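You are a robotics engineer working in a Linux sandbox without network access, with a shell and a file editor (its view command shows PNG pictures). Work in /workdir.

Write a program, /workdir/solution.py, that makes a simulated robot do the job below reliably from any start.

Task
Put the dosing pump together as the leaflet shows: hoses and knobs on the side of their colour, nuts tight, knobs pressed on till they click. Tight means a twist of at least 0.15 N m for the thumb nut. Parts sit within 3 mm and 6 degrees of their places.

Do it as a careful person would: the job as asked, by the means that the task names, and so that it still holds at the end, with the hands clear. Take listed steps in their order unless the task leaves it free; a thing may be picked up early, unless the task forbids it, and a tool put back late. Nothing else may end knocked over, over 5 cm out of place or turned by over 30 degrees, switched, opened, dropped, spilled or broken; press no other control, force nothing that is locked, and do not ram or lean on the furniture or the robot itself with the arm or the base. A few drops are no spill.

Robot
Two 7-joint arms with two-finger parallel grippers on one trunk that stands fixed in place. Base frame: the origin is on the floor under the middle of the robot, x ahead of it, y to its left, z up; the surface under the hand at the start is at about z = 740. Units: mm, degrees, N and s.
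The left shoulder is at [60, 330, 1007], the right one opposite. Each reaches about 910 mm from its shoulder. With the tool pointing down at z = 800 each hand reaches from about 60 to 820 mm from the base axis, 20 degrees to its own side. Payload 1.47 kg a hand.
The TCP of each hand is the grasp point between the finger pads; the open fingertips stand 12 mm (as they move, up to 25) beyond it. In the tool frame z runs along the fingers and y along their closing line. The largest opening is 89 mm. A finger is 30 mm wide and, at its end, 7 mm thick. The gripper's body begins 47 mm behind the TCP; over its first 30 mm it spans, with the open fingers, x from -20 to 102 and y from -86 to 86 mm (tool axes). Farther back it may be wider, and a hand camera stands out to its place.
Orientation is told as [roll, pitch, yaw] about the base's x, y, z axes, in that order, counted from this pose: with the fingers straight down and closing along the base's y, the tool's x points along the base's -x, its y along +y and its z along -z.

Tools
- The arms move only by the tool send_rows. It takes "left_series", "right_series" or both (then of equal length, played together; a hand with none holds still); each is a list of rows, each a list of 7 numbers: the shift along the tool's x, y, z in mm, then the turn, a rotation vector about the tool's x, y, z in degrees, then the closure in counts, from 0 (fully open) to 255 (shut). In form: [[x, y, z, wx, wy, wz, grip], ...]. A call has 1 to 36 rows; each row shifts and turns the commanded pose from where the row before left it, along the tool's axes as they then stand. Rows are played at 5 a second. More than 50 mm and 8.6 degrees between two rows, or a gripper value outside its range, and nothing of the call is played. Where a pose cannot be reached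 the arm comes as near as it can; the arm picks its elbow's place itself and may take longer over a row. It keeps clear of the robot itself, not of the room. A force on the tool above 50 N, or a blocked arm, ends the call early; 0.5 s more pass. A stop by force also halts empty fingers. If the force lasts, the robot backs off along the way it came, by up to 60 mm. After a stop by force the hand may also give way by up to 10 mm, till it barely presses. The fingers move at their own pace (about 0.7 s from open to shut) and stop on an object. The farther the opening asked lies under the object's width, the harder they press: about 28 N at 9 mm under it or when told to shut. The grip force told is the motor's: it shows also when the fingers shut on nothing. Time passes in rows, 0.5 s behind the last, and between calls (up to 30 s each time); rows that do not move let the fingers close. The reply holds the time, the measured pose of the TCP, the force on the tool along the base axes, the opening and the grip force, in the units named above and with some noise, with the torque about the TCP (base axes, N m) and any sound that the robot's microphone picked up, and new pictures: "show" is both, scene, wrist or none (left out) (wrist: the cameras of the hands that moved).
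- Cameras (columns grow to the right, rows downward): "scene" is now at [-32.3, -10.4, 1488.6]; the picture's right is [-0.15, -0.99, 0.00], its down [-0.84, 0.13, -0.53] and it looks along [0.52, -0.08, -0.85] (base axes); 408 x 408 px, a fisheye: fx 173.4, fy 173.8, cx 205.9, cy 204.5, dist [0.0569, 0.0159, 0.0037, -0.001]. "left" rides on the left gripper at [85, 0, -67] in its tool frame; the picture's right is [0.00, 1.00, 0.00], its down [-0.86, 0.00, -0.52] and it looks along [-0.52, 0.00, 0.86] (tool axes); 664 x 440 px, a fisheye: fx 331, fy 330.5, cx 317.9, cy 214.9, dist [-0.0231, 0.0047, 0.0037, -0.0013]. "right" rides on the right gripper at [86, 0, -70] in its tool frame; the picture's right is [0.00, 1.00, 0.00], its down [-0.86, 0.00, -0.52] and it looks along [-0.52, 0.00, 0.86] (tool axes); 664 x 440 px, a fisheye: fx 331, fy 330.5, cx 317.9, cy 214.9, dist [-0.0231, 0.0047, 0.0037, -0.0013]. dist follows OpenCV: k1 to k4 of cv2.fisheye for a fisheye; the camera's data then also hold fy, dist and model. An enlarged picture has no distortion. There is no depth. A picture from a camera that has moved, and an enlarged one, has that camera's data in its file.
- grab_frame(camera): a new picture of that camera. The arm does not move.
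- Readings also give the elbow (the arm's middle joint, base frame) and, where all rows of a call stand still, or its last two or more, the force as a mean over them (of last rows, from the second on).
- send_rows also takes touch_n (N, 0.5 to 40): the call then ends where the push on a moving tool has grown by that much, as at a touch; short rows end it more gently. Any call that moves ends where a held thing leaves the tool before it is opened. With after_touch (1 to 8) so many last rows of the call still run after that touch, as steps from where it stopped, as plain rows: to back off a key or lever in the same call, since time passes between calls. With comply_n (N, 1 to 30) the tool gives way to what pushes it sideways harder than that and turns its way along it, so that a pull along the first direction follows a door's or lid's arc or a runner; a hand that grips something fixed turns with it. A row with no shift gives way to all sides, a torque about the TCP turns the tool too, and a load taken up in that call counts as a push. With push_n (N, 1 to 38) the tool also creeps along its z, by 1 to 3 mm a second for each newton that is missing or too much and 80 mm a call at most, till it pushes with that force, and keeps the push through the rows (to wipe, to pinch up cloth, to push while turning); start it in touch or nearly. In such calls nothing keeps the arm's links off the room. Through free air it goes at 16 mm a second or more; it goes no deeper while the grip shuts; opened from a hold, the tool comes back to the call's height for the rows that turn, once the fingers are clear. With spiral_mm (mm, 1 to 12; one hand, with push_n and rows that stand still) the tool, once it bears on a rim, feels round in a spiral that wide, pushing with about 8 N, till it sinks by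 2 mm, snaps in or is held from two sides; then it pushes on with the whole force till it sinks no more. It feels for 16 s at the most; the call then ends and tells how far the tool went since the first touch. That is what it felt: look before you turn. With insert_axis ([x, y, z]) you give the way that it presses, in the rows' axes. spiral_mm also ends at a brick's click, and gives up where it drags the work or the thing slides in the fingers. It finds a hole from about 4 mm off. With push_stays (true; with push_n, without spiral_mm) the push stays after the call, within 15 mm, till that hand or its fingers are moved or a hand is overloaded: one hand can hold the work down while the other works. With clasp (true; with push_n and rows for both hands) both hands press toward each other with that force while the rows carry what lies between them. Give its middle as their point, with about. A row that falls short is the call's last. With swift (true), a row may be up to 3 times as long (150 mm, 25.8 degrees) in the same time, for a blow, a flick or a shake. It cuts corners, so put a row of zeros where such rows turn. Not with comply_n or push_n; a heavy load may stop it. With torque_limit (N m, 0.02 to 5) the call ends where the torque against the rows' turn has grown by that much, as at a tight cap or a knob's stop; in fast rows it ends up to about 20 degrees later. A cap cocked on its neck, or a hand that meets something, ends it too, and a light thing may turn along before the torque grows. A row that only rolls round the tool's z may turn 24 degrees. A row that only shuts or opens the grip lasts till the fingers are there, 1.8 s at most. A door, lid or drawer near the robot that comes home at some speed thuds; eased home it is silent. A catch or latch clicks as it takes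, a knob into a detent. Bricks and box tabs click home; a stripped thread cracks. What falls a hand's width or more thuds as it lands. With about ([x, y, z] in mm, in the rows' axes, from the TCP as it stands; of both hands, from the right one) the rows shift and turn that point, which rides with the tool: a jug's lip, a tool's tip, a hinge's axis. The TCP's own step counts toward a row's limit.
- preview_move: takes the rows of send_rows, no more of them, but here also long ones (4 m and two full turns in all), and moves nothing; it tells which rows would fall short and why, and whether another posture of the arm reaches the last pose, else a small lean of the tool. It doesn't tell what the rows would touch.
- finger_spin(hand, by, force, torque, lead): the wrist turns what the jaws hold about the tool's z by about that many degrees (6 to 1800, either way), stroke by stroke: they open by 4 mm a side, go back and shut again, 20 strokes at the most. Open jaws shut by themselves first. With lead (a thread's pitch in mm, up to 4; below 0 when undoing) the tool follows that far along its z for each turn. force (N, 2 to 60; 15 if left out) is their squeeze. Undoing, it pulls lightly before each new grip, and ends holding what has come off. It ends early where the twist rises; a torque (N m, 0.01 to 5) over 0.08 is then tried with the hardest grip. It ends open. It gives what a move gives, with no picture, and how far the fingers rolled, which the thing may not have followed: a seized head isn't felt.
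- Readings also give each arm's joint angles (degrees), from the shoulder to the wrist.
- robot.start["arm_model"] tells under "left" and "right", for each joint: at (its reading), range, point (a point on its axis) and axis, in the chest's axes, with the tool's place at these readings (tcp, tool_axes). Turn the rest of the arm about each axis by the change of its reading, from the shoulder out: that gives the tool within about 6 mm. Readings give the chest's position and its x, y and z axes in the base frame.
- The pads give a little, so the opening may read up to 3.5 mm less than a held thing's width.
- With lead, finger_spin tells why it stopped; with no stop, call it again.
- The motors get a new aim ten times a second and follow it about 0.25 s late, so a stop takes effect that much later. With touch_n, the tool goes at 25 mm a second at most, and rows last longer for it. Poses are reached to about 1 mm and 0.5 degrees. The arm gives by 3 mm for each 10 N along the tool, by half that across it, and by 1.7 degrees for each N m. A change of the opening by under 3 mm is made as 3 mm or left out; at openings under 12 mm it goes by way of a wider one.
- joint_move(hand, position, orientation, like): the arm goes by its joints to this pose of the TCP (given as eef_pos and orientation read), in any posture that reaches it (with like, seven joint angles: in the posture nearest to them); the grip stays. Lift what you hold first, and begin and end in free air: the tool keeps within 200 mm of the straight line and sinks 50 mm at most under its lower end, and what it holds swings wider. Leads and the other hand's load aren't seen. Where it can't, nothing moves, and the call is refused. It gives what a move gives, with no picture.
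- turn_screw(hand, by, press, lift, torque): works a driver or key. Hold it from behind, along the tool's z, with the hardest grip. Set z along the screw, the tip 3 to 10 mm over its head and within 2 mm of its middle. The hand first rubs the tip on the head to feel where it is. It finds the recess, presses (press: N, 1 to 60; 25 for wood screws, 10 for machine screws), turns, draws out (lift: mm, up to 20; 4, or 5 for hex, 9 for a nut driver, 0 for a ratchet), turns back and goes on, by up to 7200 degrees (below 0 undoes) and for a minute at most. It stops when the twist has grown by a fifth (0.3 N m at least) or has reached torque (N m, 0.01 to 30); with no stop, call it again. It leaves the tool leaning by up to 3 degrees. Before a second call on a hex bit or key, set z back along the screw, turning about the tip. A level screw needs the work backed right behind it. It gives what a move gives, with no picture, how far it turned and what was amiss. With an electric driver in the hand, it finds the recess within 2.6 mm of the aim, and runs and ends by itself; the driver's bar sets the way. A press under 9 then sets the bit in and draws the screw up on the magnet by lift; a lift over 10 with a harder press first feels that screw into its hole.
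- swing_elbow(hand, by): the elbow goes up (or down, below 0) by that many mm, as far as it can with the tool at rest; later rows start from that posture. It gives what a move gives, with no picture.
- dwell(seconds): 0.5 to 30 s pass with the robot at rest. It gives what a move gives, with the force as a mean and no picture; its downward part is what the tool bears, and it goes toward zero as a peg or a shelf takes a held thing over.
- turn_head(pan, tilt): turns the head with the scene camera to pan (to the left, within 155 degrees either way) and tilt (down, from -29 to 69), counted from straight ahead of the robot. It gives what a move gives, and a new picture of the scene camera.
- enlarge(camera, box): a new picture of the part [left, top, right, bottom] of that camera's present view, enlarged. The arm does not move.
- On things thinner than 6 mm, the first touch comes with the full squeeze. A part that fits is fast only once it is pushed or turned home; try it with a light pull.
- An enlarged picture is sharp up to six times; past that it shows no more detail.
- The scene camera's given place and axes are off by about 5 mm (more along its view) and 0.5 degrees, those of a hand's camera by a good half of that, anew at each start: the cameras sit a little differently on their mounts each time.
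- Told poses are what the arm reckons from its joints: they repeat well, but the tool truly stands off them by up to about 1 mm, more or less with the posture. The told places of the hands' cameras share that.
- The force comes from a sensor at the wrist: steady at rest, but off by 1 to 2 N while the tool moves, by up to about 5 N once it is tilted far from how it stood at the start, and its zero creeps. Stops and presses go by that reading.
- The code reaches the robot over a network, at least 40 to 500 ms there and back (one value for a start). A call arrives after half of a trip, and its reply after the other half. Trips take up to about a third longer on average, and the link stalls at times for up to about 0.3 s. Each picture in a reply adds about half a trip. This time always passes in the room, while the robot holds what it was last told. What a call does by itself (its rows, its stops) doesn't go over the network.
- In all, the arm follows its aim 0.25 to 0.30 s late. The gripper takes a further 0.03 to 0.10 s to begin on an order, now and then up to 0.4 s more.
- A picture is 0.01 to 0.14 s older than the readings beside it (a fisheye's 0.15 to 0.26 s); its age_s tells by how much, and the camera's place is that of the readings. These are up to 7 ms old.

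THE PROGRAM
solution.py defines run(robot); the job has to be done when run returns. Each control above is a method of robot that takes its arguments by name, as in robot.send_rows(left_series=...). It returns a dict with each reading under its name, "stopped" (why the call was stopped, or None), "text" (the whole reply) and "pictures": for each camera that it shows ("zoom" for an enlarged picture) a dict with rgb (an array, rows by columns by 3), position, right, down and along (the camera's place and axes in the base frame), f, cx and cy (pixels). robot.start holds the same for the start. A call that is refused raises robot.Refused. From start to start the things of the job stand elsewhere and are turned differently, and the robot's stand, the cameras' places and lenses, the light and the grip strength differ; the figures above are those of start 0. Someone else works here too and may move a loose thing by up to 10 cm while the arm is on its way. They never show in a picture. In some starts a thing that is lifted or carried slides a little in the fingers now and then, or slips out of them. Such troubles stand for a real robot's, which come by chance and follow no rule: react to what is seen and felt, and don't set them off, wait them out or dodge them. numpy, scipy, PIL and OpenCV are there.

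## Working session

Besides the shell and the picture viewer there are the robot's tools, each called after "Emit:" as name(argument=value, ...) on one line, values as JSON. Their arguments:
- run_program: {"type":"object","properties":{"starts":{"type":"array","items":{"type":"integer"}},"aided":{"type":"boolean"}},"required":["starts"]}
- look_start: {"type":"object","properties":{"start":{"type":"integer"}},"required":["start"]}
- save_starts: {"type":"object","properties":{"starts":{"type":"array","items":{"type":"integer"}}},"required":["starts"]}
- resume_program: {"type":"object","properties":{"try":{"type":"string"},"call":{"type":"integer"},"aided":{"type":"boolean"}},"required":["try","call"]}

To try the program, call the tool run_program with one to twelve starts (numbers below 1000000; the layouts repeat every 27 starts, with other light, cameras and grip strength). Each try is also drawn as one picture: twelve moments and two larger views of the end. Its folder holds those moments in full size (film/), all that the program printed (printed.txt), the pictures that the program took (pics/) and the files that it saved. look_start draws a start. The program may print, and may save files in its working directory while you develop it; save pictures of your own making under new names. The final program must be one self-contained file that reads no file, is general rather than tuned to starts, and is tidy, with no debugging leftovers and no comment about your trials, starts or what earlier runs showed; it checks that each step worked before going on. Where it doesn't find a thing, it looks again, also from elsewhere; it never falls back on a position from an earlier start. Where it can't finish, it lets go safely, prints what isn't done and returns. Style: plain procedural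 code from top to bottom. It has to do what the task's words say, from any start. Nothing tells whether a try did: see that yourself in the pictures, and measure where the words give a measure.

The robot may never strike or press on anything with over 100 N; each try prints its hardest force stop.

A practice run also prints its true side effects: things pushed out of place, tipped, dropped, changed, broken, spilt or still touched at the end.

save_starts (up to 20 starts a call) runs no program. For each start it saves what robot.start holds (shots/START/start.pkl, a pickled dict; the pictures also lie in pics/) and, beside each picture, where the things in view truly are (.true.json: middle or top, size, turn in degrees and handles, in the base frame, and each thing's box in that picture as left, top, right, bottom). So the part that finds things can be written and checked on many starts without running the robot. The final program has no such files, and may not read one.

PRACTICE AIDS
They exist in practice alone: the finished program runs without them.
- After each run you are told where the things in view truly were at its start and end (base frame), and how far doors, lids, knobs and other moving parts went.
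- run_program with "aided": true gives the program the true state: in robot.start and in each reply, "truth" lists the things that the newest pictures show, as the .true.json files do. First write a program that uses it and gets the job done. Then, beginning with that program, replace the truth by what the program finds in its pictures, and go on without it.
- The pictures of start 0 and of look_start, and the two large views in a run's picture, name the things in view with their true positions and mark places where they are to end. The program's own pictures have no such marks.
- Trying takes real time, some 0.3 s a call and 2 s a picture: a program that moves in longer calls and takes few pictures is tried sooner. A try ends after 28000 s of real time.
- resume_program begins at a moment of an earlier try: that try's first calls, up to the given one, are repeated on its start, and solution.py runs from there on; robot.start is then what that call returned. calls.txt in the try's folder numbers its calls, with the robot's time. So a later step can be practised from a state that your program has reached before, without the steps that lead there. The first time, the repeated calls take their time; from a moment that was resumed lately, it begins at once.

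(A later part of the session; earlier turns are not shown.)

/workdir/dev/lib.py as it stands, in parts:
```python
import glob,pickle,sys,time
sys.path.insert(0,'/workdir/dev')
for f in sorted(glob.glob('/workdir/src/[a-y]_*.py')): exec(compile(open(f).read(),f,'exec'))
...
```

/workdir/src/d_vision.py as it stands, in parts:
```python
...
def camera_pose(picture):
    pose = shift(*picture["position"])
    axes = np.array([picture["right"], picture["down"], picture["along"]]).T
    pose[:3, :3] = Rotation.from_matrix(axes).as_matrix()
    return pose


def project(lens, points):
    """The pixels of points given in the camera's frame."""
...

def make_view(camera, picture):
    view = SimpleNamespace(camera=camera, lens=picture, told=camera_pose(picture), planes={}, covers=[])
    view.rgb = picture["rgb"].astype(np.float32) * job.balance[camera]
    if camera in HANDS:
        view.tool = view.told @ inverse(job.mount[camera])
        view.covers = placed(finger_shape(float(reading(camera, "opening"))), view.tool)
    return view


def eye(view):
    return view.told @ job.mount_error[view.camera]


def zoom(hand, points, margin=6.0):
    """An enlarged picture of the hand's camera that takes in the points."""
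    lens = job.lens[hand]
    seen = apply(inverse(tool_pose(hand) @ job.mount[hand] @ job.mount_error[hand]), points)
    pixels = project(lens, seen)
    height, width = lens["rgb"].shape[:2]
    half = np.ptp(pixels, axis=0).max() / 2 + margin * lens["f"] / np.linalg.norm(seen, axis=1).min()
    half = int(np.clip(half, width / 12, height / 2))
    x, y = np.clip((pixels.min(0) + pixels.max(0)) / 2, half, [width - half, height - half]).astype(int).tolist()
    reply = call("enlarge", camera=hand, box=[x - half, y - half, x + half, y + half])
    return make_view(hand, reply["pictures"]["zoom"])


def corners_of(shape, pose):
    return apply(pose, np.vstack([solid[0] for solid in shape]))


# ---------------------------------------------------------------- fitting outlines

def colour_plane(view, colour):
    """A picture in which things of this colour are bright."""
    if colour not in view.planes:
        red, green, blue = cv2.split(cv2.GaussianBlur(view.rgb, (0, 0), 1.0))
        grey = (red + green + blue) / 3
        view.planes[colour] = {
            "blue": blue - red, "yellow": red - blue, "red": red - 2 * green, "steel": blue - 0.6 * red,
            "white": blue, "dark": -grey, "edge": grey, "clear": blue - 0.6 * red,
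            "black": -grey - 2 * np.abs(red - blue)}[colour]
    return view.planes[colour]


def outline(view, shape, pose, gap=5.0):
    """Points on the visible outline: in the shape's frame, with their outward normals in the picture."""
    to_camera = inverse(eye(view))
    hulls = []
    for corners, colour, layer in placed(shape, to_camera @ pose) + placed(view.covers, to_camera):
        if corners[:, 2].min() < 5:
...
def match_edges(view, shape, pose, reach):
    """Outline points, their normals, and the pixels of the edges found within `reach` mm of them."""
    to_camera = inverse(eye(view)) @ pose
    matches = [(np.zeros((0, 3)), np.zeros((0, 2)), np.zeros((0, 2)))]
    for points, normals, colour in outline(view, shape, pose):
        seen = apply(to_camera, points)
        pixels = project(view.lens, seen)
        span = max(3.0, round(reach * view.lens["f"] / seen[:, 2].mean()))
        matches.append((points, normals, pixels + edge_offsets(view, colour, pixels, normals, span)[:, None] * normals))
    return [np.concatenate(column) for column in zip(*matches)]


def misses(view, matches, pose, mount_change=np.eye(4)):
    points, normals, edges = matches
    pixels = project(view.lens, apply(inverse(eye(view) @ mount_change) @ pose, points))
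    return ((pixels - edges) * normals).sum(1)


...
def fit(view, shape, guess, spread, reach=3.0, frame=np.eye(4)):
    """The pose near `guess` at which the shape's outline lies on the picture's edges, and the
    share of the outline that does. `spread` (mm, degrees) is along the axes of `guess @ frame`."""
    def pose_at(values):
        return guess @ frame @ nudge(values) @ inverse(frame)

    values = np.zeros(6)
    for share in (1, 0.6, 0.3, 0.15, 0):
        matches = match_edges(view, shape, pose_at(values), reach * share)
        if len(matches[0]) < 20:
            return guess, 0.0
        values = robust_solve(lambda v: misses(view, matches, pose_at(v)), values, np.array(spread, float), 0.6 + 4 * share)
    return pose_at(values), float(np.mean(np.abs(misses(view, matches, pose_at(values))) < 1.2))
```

View /workdir/v.png

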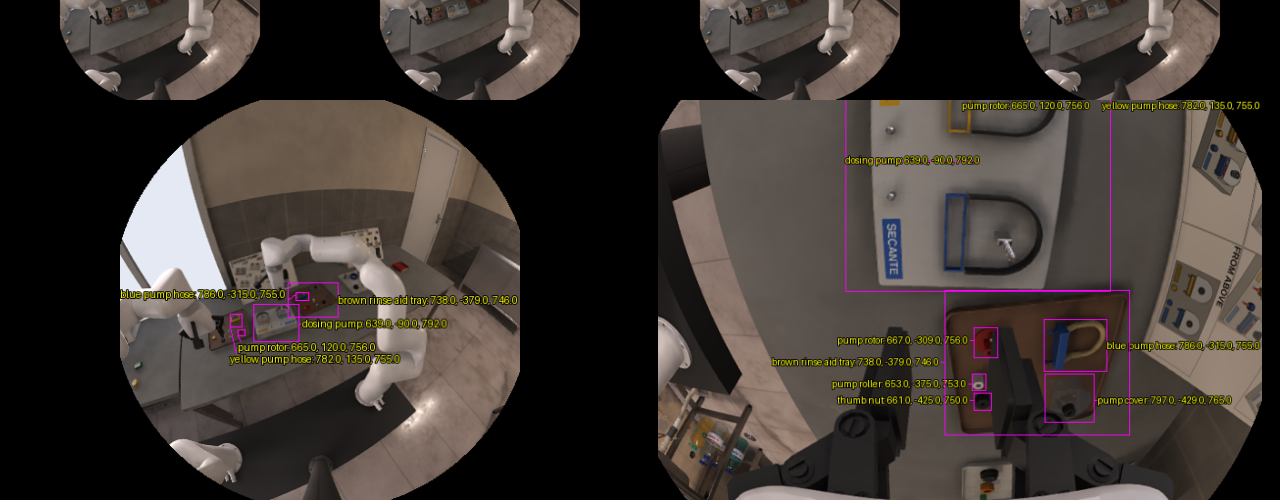

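```bash
cd /workdir; mkdir -p old1 && cp -r src dev old1/ && cat > src/a_head.py <<'E'
"""Assembles the twin dosing pump: rotors, rollers, hoses, covers, thumb nuts, knobs.

Poses are 4 x 4 matrices in the base frame (mm). A part's frame has its origin in the middle of
its underside; the pump's frame has its origin in the middle of its deck, with x toward the blue
side and y toward the pump heads. Things are spotted by their colours and then measured by fitting
the outline of their shape to enlarged pictures of the hand cameras.
"""
from types import SimpleNamespace

import cv2
import numpy as np
from scipy.ndimage import gaussian_filter1d, map_coordinates
from scipy.optimize import linear_sum_assignment
from scipy.spatial.transform import Rotation

HANDS = ("left", "right")
TABLE = 740.0
TRAY = TABLE + 4
DECK = TABLE + 52
LOOK_Z = 900.0
TRAVEL_Z = 935.0
MAX_STRETCH = 640.0
MAX_TWIST = 160.0
NUT_TORQUE = 0.22
FINGERS_DOWN = np.diag([-1.0, 1.0, -1.0, 1.0])

job = SimpleNamespace()


class Trouble(Exception):
    """The job cannot go on; the text says why."""


# ---------------------------------------------------------------- poses

def shift(x=0.0, y=0.0, z=0.0):
    pose = np.eye(4)
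    pose[:3, 3] = x, y, z
    return pose


def turn(x=0.0, y=0.0, z=0.0):
    pose = np.eye(4)
    pose[:3, :3] = cv2.Rodrigues(np.radians([x, y, z]))[0]
    return pose


def nudge(six):
    return shift(*six[:3]) @ turn(*six[3:])


def inverse(pose):
    return np.linalg.inv(pose)


def apply(pose, points):
    return np.asarray(points, float) @ pose[:3, :3].T + pose[:3, 3]


def rotvec(pose):
    return Rotation.from_matrix(pose[:3, :3]).as_rotvec(degrees=True)


def heading(vector):
    return np.degrees(np.arctan2(vector[1], vector[0]))


def apart(pose, other):
    """The level distance between two poses."""
    return float(np.linalg.norm(pose[:2, 3] - other[:2, 3]))


def level(pose):
    """The upright pose at the same place and with the same heading."""
    return shift(*pose[:3, 3]) @ turn(z=heading(pose[:3, 0]))


def raised(pose, by):
    return shift(z=by) @ pose


def at_height(pose, z):
    return raised(pose, z - pose[2, 3])


E
cat > src/b_shapes.py <<'E'
# ---------------------------------------------------------------- shapes
# A shape is a list of convex solids: (corners, colour, layer). A solid hides the outline of
# those on its own or a lower layer; one without a colour only hides.

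SIDE = {"yellow": -1, "blue": 1}
HEAD = {colour: shift(60 * side, 30, 0) for colour, side in SIDE.items()}
SOCKET = {colour: shift(60 * side, -10, 0) for colour, side in SIDE.items()}
KNOB_SHAFT = {colour: shift(27 * side, -62, 0) for colour, side in SIDE.items()}


def box(x0, x1, y0, y1, z0, z1):
    return np.array([[x, y, z] for x in (x0, x1) for y in (y0, y1) for z in (z0, z1)], float)


def lathe(profile, x=0.0, y=0.0, sides=40):
    a = np.arange(sides) * 2 * np.pi / sides
    return np.vstack([np.c_[x + r * np.cos(a), y + r * np.sin(a), np.full(sides, z)] for r, z in profile])


def horseshoe(radius, legs, z, count=17):
    """Points along a half circle on the +y side, with straight legs toward -y."""
    a = np.linspace(0, np.pi, count)
    arc = np.c_[radius * np.cos(a), radius * np.sin(a)]
    return np.c_[np.vstack([[radius, -legs], arc, [-radius, -legs]]), np.full(count + 2, z)]


def wall(inner, outer, legs, z0, z1, colour):
    rims = np.stack([horseshoe(r, legs, z) for r in (inner, outer) for z in (z0, z1)], 1)
    return [(np.vstack(pair), colour, 0) for pair in zip(rims, rims[1:])]


def placed(shape, pose):
    return [(apply(pose, corners), colour, layer) for corners, colour, layer in shape]


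def as_hider(shape, layer):
    return [(corners, None, layer) for corners, colour, _ in shape if colour != "clear"]


def corners_of(shape, pose):
    return apply(pose, np.vstack([solid[0] for solid in shape]))


def pump_shape():
    shape = []
    for colour, side in SIDE.items():
        frame = [box(-34.4, 34.4, y, y + 1.8, 0, 5.7) for y in (-8.4, 6.6)]
        frame += [box(x, x + 1.8, -8.4, 8.4, 0, 5.7) for x in (-34.4, 32.6)]
        shaft = [(box(-3, 3, -6, 6, 0, 18), None, 1), (lathe([(2.8, 18), (2.8, 43)], sides=16), None, 1),
                 (lathe([(2.8, 43), (2.8, 51), (1.8, 52)], sides=16), "edge", 3)]
        shape += placed([(corners, colour, 0) for corners in frame], SOCKET[colour])
        shape += placed(wall(32.1, 35, 29.8, 0, 9.5, "dark") + shaft, HEAD[colour])
        shape += placed([(lathe([(3, 0), (3, 9.8), (2, 10.8)], sides=16), "edge", 1)], KNOB_SHAFT[colour])
        shape.append((box(48 * side, 106 * side, -72, -56, 0, 0), colour, 0))
    return shape


def part_shape(kind, colour):
    if kind == "rotor":
        shape = [(lathe([(21.5, 0), (21.5, 3)], sides=64), "red", 0), (box(-6, 6, -9, 9, 3, 23.8), "red", 0),
                 (box(-3.4, 3.4, -6.4, 6.4, 23.8, 23.8), "dark", 1)]
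        for x in (-14, 14):
            shape += [(lathe([(2.5, 3), (2.5, 17)], x, sides=12), None, 0),
                      (lathe([(2.5, 17), (1.5, 18)], x, sides=20), "steel", 1)]
        return shape
    if kind == "roller":
        return [(lathe([(7.5, 0), (7.5, 17.4), (7, 17.9)]), "white", 0), (lathe([(2.95, 16.7)]), "dark", 1)]
    if kind == "hose":
        barbs = [(box(x - 4, x + 4, -20, -6, 8, 16), None, 0) for x in (-27, 27)]
        loop = placed(wall(22, 32, 34, 2, 16, None), shift(y=40))
        return [(box(-32.5, 32.5, -6, 6, 0, 24), colour, 0)] + barbs + loop
    if kind == "cover":
        plate = np.vstack([horseshoe(38.5, 29, z, 33) for z in (27.5, 29.5)])
        return [(plate, "clear", 0), (lathe([(10, 29.5), (10, 41.5), (9.5, 42)]), "black", 1)]
    if kind == "nut":
        return [(lathe([(12, 0), (12, 12.4), (11.5, 12.9)]), "black", 0), (lathe([(3.3, 12.4)]), "dark", 1)]
    return [(lathe([(10.5, 0), (10.5, 16), (9.2, 17.7)]), colour, 0)]


def finger_length(opening):
    """How far the fingertips stand beyond the TCP."""
    return float(np.interp(opening, [0, 20, 30, 47, 68, 89], [24.8, 25.0, 24.6, 23.2, 19.4, 12.2]))


def finger_shape(opening):
    tip, half = finger_length(opening), opening / 2
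    shape = [(box(-20, 32, -45, 45, -70, -47), None, 9)]
    for side in (-1, 1):
        pad = box(-15.5, 15.5, half * side, (half + 8) * side, tip - 30, tip)
        root = box(-15.5, 15.5, half * side, (half + 22) * side, tip - 60, tip - 30)
        shape.append((np.vstack([pad, root]), None, 9))
    return shape


def patch(x0, x1, y0, y1, z, step=1.5):
    return np.array([[x, y, z] for x in np.arange(x0, x1 + 0.1, step) for y in np.arange(y0, y1 + 0.1, step)])


def ring(inner, outer, z):
    points = patch(-outer, outer, -outer, outer, z)
    radius = np.hypot(points[:, 0], points[:, 1])
    return points[(inner <= radius) & (radius <= outer)]


def border(corners, step=3.0):
    """Points along the closed line through the corners."""
    sides = zip(corners, np.roll(corners, -1, 0))
    return np.vstack([np.linspace(a, b, int(np.linalg.norm(b - a) / step) + 1, endpoint=False) for a, b in sides])


def rectangle(x, y, z):
    return border(np.array([[x, y, z], [-x, y, z], [-x, -y, z], [x, -y, z]], float))


def tops(shape):
    """Points along the upper rims of the solids."""
    rims = [cv2.convexHull(corners[:, :2].astype(np.float32))[:, 0] for corners, _, _ in shape]
    return np.vstack([border(np.c_[rim, np.full(len(rim), solid[0][:, 2].max())]) for rim, solid in zip(rims, shape)])


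def marks(kind, colour):
    """What a thing looks like from above: (colour, weight, points that should or should not show it)."""
    if kind == "pump":
        labels = [(hue, 0.3, patch(-26, 26, -5, 5, 0) + [77 * side, -64, 0]) for hue, side in SIDE.items()]
        frames = [(hue, 0.4, apply(SOCKET[hue], rectangle(33, 7, 5))) for hue in SIDE]
        return labels + frames + [(hue, -0.3, rectangle(45, 70, 0) + [-60 * side, 0, 0]) for hue, side in SIDE.items()]
    if kind == "tray":
        return [("brown", 1, rectangle(122, 112, 4)), ("brown", -1, rectangle(138, 128, 4))]
    if kind == "rotor":
        pins = np.vstack([ring(0, 1.5, 18) + [x, 0, 0] for x in (-14, 14)])
        return [("red", 1, ring(10, 19, 3)), ("red", -1, ring(26, 30, 3)), ("red", -0.3, pins), ("white", 0.2, pins)]
    if kind == "roller":
        return [("white", 1, ring(4.5, 6.5, 18)), ("white", -1, ring(14, 17, 9))]
    if kind == "hose":
        return [(colour, 0.7, patch(-30, 30, -3, 3, 24)), (colour, -1, rectangle(42, 22, 12)),
                ("beige", 0.4, border(horseshoe(27, 30, 12)) + [0, 40, 0])]
    if kind == "cover":
        return [("black", 0.5, ring(5, 8, 42)), ("grey", 0.8, border(horseshoe(34, 25, 29))),
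                ("grey", -0.8, border(horseshoe(46, 35, 20))), ("black", -0.5, ring(22, 25, 36))]
    if kind == "nut":
        return [("black", 1, ring(5, 10, 13)), ("black", -1.5, ring(17, 20, 6))]
    return [(colour, 1, ring(0, 8, 18)), (colour, -3, ring(18, 21, 9))]


E
cat > src/c_motion.py <<'E'
# ---------------------------------------------------------------- moving

def call(tool, **arguments):
    reply = getattr(job.robot, tool)(**arguments)
    if "left_eef_pos" in reply:
        job.reply = reply
    job.heard += [row for row in reply["text"].splitlines() if row.startswith("heard")]
    return reply


def reading(hand, name):
    return np.array(job.reply[f"{hand}_{name}"], float)


def tool_pose(hand):
    pose = shift(*reading(hand, "eef_pos"))
    pose[:3, :3] = Rotation.from_euler("xyz", reading(hand, "orientation"), degrees=True).as_matrix()
    return pose @ FINGERS_DOWN


def arm_figures(hand, pose):
    """The distance from the shoulder to the wrist, and the last joint's angle, at this tool pose."""
    x, y, z = (job.shoulder[hand] - pose[:3, 3]) @ pose[:3, :3] + [0, 0, 247]
    return np.hypot(np.hypot(x, y) - 76, z), heading([-x, -y])


def reaches(hand, pose):
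    stretch, twist = arm_figures(hand, pose)
    return 230 < stretch < MAX_STRETCH and abs(twist) < MAX_TWIST


def within_reach(hand, pose):
    """The pose, drawn toward the shoulder as far as it takes to reach it."""
    inward = job.shoulder[hand][:2] - pose[:2, 3]
    while arm_figures(hand, pose)[0] > MAX_STRETCH:
        pose = shift(*(3 * inward / np.linalg.norm(inward))) @ pose
    return pose


def outward_pose(hand, place, twist=0.0):
    """The tool pointing down at the place, its camera on the side away from the shoulder."""
    return shift(*place) @ turn(z=heading(np.array(place) - job.shoulder[hand]) + 180 + twist) @ FINGERS_DOWN


def plain_posture(hand, pose):
    """Joint angles for the pose with the elbow upright."""
    wrist = apply(pose, [0, 0, -247]) - job.shoulder[hand]
    out, up = np.hypot(*wrist[:2]) - 76, wrist[2]
    span = min(np.hypot(out, up), 645)
    upper, fore = 297.7, 351.2
    at_shoulder = np.degrees(np.arccos((upper ** 2 + span ** 2 - fore ** 2) / (2 * upper * span)))
    at_elbow = np.degrees(np.arccos((upper ** 2 + fore ** 2 - span ** 2) / (2 * upper * fore)))
    second = heading([up, out]) - at_shoulder - 10.2
    fourth = 202.9 - at_elbow
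    mirror = 1 if hand == "right" else -1
    last = -mirror * arm_figures(hand, pose)[1]
    return [float(angle) for angle in (mirror * heading(wrist), second, 0, fourth, 0, 180 - second - fourth, last)]


def send(hand, rows, **options):
    rows = [[float(value) for value in row] + [job.closure[hand]] for row in rows]
    return call("send_rows", **{f"{hand}_series": rows}, **options)


def line(hand, pose, step=30.0, settle=0, **options):
    """Moves the tool straight to the pose, by `step` mm a row; tells whether it got there unstopped."""
    start = job.aim[hand]
    change = inverse(start) @ pose
    way, spin = change[:3, 3], rotvec(change)
    count = int(np.ceil(max(np.linalg.norm(way) / step, np.linalg.norm(spin) / 8, 1)))
    rows = [[*(way @ turn(*spin * i / count)[:3, :3] / count), *spin / count] for i in range(count)]
    rows += [[0] * 6] * settle
    for first in range(0, len(rows), 36):
        reply = send(hand, rows[first:first + 36], **options)
        if reply["stopped"]:
            done = (inverse(start) @ tool_pose(hand))[:3, 3] @ way / max(way @ way, 1e-9)
            on_line = "row's line" in reply["text"]
            job.aim[hand] = start @ shift(*way * done) @ turn(*spin * done) if on_line else tool_pose(hand)
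            return False
    job.aim[hand] = pose
    return True


def rise(hand):
    """Takes the tool up to the height at which it travels."""
    for _ in range(2):
        if job.aim[hand][2, 3] < TRAVEL_Z - 15:
            line(hand, within_reach(hand, at_height(job.aim[hand], TRAVEL_Z)))


def jump(hand, pose):
    """Moves through free air by the joints, into the plain posture."""
    pose = within_reach(hand, pose)
    angles = Rotation.from_matrix((pose @ FINGERS_DOWN)[:3, :3]).as_euler("xyz", degrees=True)
    try:
        reply = call("joint_move", hand=hand, position=pose[:3, 3].tolist(), orientation=angles.tolist(),
                     like=plain_posture(hand, pose))
        job.aim[hand] = tool_pose(hand) if reply["stopped"] else pose
    except job.robot.Refused:
        line(hand, pose)


def park(hand):
    if not job.parked[hand]:
        rise(hand)
        jump(hand, outward_pose(hand, job.shoulder[hand] + [300, 170 if hand == "left" else -170, -10]))
        job.parked[hand] = True


def take_turn(hand):
    """Gets the other arm out of the way, and this one up."""
    park("left" if hand == "right" else "right")
    job.parked[hand] = False
    rise(hand)


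def set_fingers(hand, opening):
    job.closure[hand] = int(np.clip(round((88.8 - opening) / 0.3484), 0, 255))
    send(hand, [[0] * 6])


E
python3 - <<'E'
s=open('/workdir/src/d_vision.py').read()
old=s[s.index('def make_view'):s.index('# ---------------------------------------------------------------- fitting')]
new='''def eye(view):
    return view.told @ job.mount_error[view.camera]


def enlarge(camera, frame):
    """A view of this part of the camera's picture. A camera's first view, which shows mostly the
    grey table, also sets its white balance."""
    picture = call("enlarge", camera=camera, box=[int(edge) for edge in frame])["pictures"]["zoom"]
    rgb = picture["rgb"].astype(np.float32)
    if camera not in job.balance:
        smooth = cv2.GaussianBlur(rgb, (0, 0), 2) + 1
        job.balance[camera] = np.median(smooth[..., 1:2] / smooth, axis=(0, 1))
    view = SimpleNamespace(camera=camera, lens=picture, told=camera_pose(picture), rgb=rgb * job.balance[camera],
                           planes={}, hiders=[])
    if camera in HANDS:
        view.tool = view.told @ inverse(job.mount[camera])
        view.hiders = placed(finger_shape(float(reading(camera, "opening"))), view.tool)
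    return view


def zoom(camera, points, margin=8.0):
    """An enlarged view that takes in the points."""
    lens = job.lens[camera]
    pose = tool_pose(camera) @ job.mount[camera] if camera in HANDS else camera_pose(lens)
    seen = apply(inverse(pose @ job.mount_error[camera]), points)
    pixels = project(lens, seen)
    height, width = lens["rgb"].shape[:2]
    half = np.ptp(pixels, axis=0).max() / 2 + margin * lens["f"] / np.linalg.norm(seen, axis=1).min()
    half = int(np.clip(half, width / 12, height / 2))
    x, y = np.clip((pixels.min(0) + pixels.max(0)) / 2, half, [width - half, height - half]).astype(int)
    return enlarge(camera, [x - half, y - half, x + half, y + half])


# ---------------------------------------------------------------- spotting things by their colours

def ramp(values, low, high):
    return np.clip((values - low) / (high - low), 0, 1)


def colour_maps(view, middle, axis, z):
    """For a grid of places at height z: how much each of them shows each colour (0 to 1)."""
    x, y = np.meshgrid(middle[0] + axis, middle[1] + axis, indexing="ij")
    seen = apply(inverse(eye(view)), np.dstack([x, y, np.full_like(x, z)]))
    pixels = project(view.lens, seen).astype(np.float32)
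    cell = axis[1] - axis[0]
    smooth = cv2.GaussianBlur(view.rgb, (0, 0), 0.35 * cell * view.lens["f"] / max(np.median(seen[..., 2]), 50))
    beyond = np.median(smooth[::8, ::8], axis=(0, 1)).tolist()
    red, green, blue = cv2.split(np.log(cv2.remap(smooth, pixels, None, cv2.INTER_LINEAR, borderValue=beyond) + 4))
    redness, blueness, light = red - green, blue - green, (red + green + blue) / 3
    light -= cv2.medianBlur((light * 44).astype(np.uint8), 2 * int(45 / cell) + 1) / 44
    maps = {"red": ramp(redness, 0.45, 0.8), "yellow": ramp(-blueness, 0.45, 0.75), "blue": ramp(blueness, 0.15, 0.4),
            "grey": 1 - ramp(np.hypot(redness, blueness), 0.12, 0.25)}
    maps["brown"] = ramp(redness - blueness, 0.15, 0.3) * (1 - maps["yellow"]) * (1 - maps["red"])
    maps["beige"] = maps["brown"] * ramp(light, 0.15, 0.4)
    maps["white"] = maps["grey"] * ramp(light, 0.15, 0.45)
    maps["black"] = maps["grey"] * ramp(-light, 0.1, 0.35)
    return maps


def spot(view, thing, around, radius, angles):
    """The best places for the thing within `radius` of a pose and at its height: [(score, pose)]."""
    cell = 3.0 if thing.kind in ("pump", "tray") else 1.5
    size = int(max(np.linalg.norm(points[:, :2], axis=1).max() for _, _, points in thing.marks) / cell) + 1
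    axis = np.arange(-int(radius / cell) - size, int(radius / cell) + size + 1) * cell
    heights = {points[0, 2] for _, _, points in thing.marks}
    maps = {z: colour_maps(view, around[:2, 3], axis, around[2, 3] + z) for z in heights}
    scores = np.zeros((len(angles), len(axis), len(axis)), np.float32)
    for score, angle in zip(scores, angles):
        for colour, weight, points in thing.marks:
            kernel = np.zeros((2 * size + 1, 2 * size + 1), np.float32)
            cells = np.round(apply(turn(z=angle), points)[:, :2] / cell).astype(int) + size
            np.add.at(kernel, tuple(cells.T), weight / len(points))
            score += cv2.filter2D(maps[points[0, 2]][colour].astype(np.float32), -1, kernel)
    best, found = scores.max(0), []
    best[np.hypot(axis[:, None], axis) > radius] = 0
    while best.max() > 0.35 and len(found) < 6:
        i, j = np.unravel_index(best.argmax(), best.shape)
        pose = shift(*around[:3, 3]) @ shift(axis[i], axis[j]) @ turn(z=angles[scores[:, i, j].argmax()])
        found.append((float(best[i, j]), pose))
        best[np.hypot(axis[:, None] - axis[i], axis - axis[j]) < 0.8 * size * cell] = 0
    return found


'''
s=s.replace(old,new).replace('view.covers','view.hiders')
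s=s.replace('''    return pose_at(values), float(np.mean(np.abs(misses(view, matches, pose_at(values))) < 1.2))''',
'''    tolerance = max(1.2, 0.35 * view.lens["f"] / np.linalg.norm(guess[:3, 3] - view.told[:3, 3]))
    return pose_at(values), float(np.mean(np.abs(misses(view, matches, pose_at(values))) < tolerance))''')
s=s.replace("span = max(3.0, round(reach * view.lens[\"f\"] / seen[:, 2].mean()))","span = max(3.0, round(max(reach, 0.6) * view.lens[\"f\"] / seen[:, 2].mean()))")
open('/workdir/src/d_vision.py','w').write(s)
E
cat > dev/t1.py <<'E'
import sys; sys.path.insert(0,'/workdir/dev')
import glob,pickle,time
for f in sorted(glob.glob('/workdir/src/[a-d]_*.py')): exec(compile(open(f).read(),f,'exec'))
np.set_printoptions(suppress=True,linewidth=200)
ANG={'pump':range(0,360,5),'tray':range(0,180,3),'rotor':range(0,180,10),'hose':range(0,360,6),'cover':range(0,360,10)}
def thing(k,c=None): return SimpleNamespace(kind=k,colour=c,marks=marks(k,c))
def mk(cam,pic):
    global call
    call=lambda *a,**k:{'pictures':{'zoom':pic}}
    return enlarge(cam,[0,0,1,1])
wrap=lambda a,p=360:(a+p/2)%p-p/2
for f in sorted(glob.glob('runs/013_start*/survey.pkl'))[int(sys.argv[1])::2]:
    d=pickle.load(open(f,'rb')); job.reply=d['start']; job.lens=d['start']['pictures']; job.balance={}
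    job.mount={h:inverse(tool_pose(h))@camera_pose(job.lens[h]) for h in HANDS}; job.mount_error={c:np.eye(4) for c in job.lens}
    tr=d['start']['truth']+sum([w[3] for w in d['wrist']],[])
    def rep(v,k,c,around,r,n):
        t0=time.time(); F=spot(v,thing(k,c),around,r,list(ANG.get(k,[0]))); o=f'{k[:3]}'
        for s,p in F[:n+1]:
            best=None
            for t in tr:
                if (k if k!='pump' else 'dosing') in t['name'] and (c or '') in t['name']:
                    T=shift(*t['centre'])@turn(z=t['yaw'])@shift(y={'hose':-27,'cover':-5}.get(k,0))
                    e=apart(T,p)
                    if best is None or e<best[0]: best=(e,wrap(heading(p[:3,0])-t['yaw'],180 if k in('rotor','tray') else 360))
            o+=f' {s:.2f}/'+(f'{best[0]:.0f}'+(f'/{best[1]:.0f}' if k in ANG else '') if best and best[0]<20 else 'X')
        return o+' |',F
    out=f[9:16]; t0=time.time()
    o,F=rep(mk('scene',d['head'][1]),'pump',None,shift(620,0,DECK),330,1); out+=' H'+o
    P=F[0][1]
    for i,c in ((0,'yellow'),(2,'blue')):
        v=mk(d['wrist'][i][0],d['wrist'][i][1]); vp=mk(d['wrist'][i][0],d['wrist'][i+1][1]); out+='\n   '
        o,F=rep(vp,'pump',None,P,25,1); out+=o
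        o,F=rep(v,'tray',None,shift(P[0,3]+25,P[1,3]+(290 if i==0 else -290),TRAY),150,1); out+=o; T=F[0][1]
        for k in ('rotor','roller','hose','cover','nut','knob'): out+=rep(v,k,c if k in('hose','knob') else None,T,150,2 if k=='roller' else 1)[0]
    print(out,f'{time.time()-t0:.0f}s')
E
OMP_NUM_THREADS=1 python3 dev/t1.py 0 > /tmp/a & OMP_NUM_THREADS=1 python3 dev/t1.py 1 > /tmp/b; wait; cat /tmp/a /tmp/b
```

```text
start12 Hpum 0.96/18/2 0.38/X |
   pum 0.73/2/2 |tra 1.00/1/0 |rot 1.02/1/0 |rol 1.00/3 1.00/3 0.56/X |hos 1.01/3/0 |cov 1.28/2/0 0.47/X |nut 1.00/X 1.00/2 |kno 1.00/4 0.50/X |
   pum 0.77/2/2 |tra 0.99/3/2 |rot 0.97/2/-4 |rol 1.00/1 1.00/2 |hos 0.99/3/2 |cov 1.30/3/-4 0.49/X |nut 1.00/4 1.00/X |kno 1.00/1 0.53/X | 5s
start18 Hpum 1.02/7/-2 0.43/X |
   pum 0.59/3/-2 |tra 1.00/5/-1 |rot 1.03/6/-2 |rol 1.00/6 1.00/6 0.78/X |hos 1.01/6/2 |cov 1.30/6/-2 0.47/X |nut 1.00/X 1.00/4 |kno 1.00/8 0.53/X |
   pum 0.63/4/-2 |tra 1.00/2/0 |rot 1.04/2/0 |rol 1.00/1 1.00/1 |hos 1.00/5/0 |cov 1.30/2/0 0.48/X |nut 1.00/2 1.00/X |kno 1.00/2 0.55/X | 6s
start22 Hpum 1.03/9/-1 0.53/X |
   pum 0.77/3/-1 |tra 1.00/1/1 |rot 1.02/4/4 |rol 1.00/4 1.00/2 0.63/X |hos 1.01/6/-2 |cov 1.30/4/4 0.48/X |nut 1.00/3 1.00/X |kno 1.00/5 0.49/X |
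   pum 0.83/3/-1 |tra 0.99/4/0 |rot 1.02/2/0 |rol 1.00/5 1.00/4 0.44/X |hos 1.00/2/0 |cov 1.30/3/0 0.51/X |nut 1.00/3 1.00/X |kno 1.00/6 0.56/X | 6s
start28 Hpum 0.98/2/-1 0.37/X |
   pum 0.88/4/-1 |tra 1.00/3/0 |rot 0.95/4/0 |rol 1.00/3 1.00/3 0.65/X |hos 1.00/2/0 |cov 1.30/5/0 0.46/X |nut 1.00/4 1.00/X |kno 1.00/2 0.49/X |
   pum 0.88/2/-1 |tra 0.99/3/1 |rot 1.01/1/-2 |rol 1.00/1 1.00/0 0.46/X |hos 1.00/2/-2 |cov 1.28/3/-2 0.47/X |nut 1.00/3 0.95/X |kno 1.00/3 0.57/X | 6s
start33 Hpum 1.18/8/-1 0.43/X |
   pum 0.75/1/-1 |tra 1.00/4/-1 |rot 1.02/0/-1 |rol 1.00/3 1.00/2 0.67/X |hos 1.01/1/-1 |cov 1.30/1/-1 0.51/X |nut 1.00/2 1.00/X |kno 1.00/6 0.48/X |
   pum 0.79/2/-1 |tra 0.99/7/0 |rot 1.02/3/0 |rol 1.00/3 1.00/4 0.48/X |hos 1.00/4/0 |cov 1.30/7/0 0.59/X |nut 0.99/4 0.96/X |kno 1.00/7 0.58/X | 6s
start7/ Hpum 0.87/9/-2 0.65/X |
   pum 0.64/1/3 |tra 1.00/2/0 |rot 1.05/2/0 |rol 1.00/2 1.00/3 0.75/X |hos 1.01/4/0 |cov 1.30/4/0 0.47/X |nut 1.00/2 1.00/X |kno 1.00/5 0.51/X |
   pum 0.75/2/-2 |tra 0.99/1/1 |rot 0.96/2/-5 |rol 1.00/3 1.00/3 |hos 0.99/1/-5 |cov 1.30/0/5 0.49/X |nut 1.00/2 1.00/X |kno 1.00/3 0.57/X | 6s
start15 Hpum 1.08/9/1 0.41/X |
   pum 0.74/1/1 |tra 1.00/3/0 |rot 1.08/3/0 |rol 1.00/2 1.00/3 0.67/X |hos 1.01/3/0 |cov 1.30/4/0 0.49/X |nut 1.00/X 0.98/2 |kno 1.00/5 0.47/X |
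   pum 0.82/2/1 |tra 1.00/1/0 |rot 0.95/2/-3 |rol 1.00/4 1.00/2 |hos 1.00/3/3 |cov 1.30/2/-3 0.46/X |nut 0.99/2 0.98/X |kno 1.00/3 0.57/X | 6s
start19 Hpum 0.93/10/1 0.40/X |
   pum 0.85/2/1 |tra 1.00/2/0 |rot 1.04/4/3 |rol 1.00/1 1.00/1 0.83/X |hos 1.00/1/3 |cov 1.30/2/3 0.48/X |nut 1.00/4 0.96/X |kno 1.00/3 0.50/X |
   pum 0.88/6/1 |tra 1.00/6/0 |rot 1.01/5/-1 |rol 1.00/5 1.00/3 |hos 1.00/3/3 |cov 1.30/4/-1 0.47/X |nut 1.00/5 1.00/X |kno 1.00/6 0.56/X | 6s
start25 Hpum 1.02/4/-1 0.45/X |
   pum 0.70/1/-1 |tra 1.00/2/0 |rot 0.99/1/0 |rol 1.00/2 1.00/2 0.41/X |hos 1.01/1/0 |cov 1.30/2/0 0.46/X |nut 1.00/2 1.00/X |kno 1.00/5 0.54/X |
   pum 0.80/4/-1 |tra 1.00/1/0 |rot 1.02/2/3 |rol 1.00/1 1.00/0 |hos 0.99/5/-3 |cov 1.30/2/3 0.47/X |nut 1.00/0 1.00/X |kno 1.00/3 0.54/X | 6s
start29 Hpum 0.96/11/0 |
   pum 0.90/3/0 |tra 1.00/4/1 |rot 1.01/2/-5 |rol 1.00/5 1.00/5 0.68/X |hos 1.01/3/1 |cov 1.30/4/-5 0.52/X |nut 1.00/3 1.00/X |kno 1.00/7 0.48/X |
   pum 0.91/3/0 |tra 1.00/6/0 |rot 0.99/3/0 |rol 1.00/4 1.00/4 0.37/X |hos 1.00/3/0 |cov 1.30/2/0 0.46/X |nut 1.00/3 0.98/X |kno 1.00/6 0.57/X | 6s
start36 Hpum 1.18/5/1 0.38/X |
   pum 0.80/2/1 |tra 1.00/2/0 |rot 1.07/4/0 |rol 1.00/0 1.00/0 0.72/X |hos 1.01/4/0 |cov 1.30/1/0 0.49/X |nut 1.00/2 1.00/X |kno 1.00/2 0.45/X |
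   pum 0.80/1/1 |tra 1.00/5/0 |rot 1.00/3/0 |rol 1.00/4 1.00/5 |hos 1.00/2/0 |cov 1.30/3/0 0.48/X |nut 1.00/2 1.00/X |kno 1.00/5 0.54/X | 6s
start8/ Hpum 0.85/6/-2 0.35/X |
   pum 0.71/6/-2 |tra 1.00/2/1 |rot 1.04/4/1 |rol 1.00/2 1.00/2 0.74/X |hos 1.00/5/1 |cov 1.30/3/1 0.49/X |nut 1.00/5 0.98/X |kno 1.00/2 0.43/X |
   pum 0.70/4/-2 |tra 1.00/6/0 |rot 0.98/6/0 |rol 1.00/4 1.00/4 |hos 1.00/6/0 |cov 1.30/6/0 0.46/X |nut 1.00/4 1.00/X |kno 1.00/4 0.55/X | 6s
```

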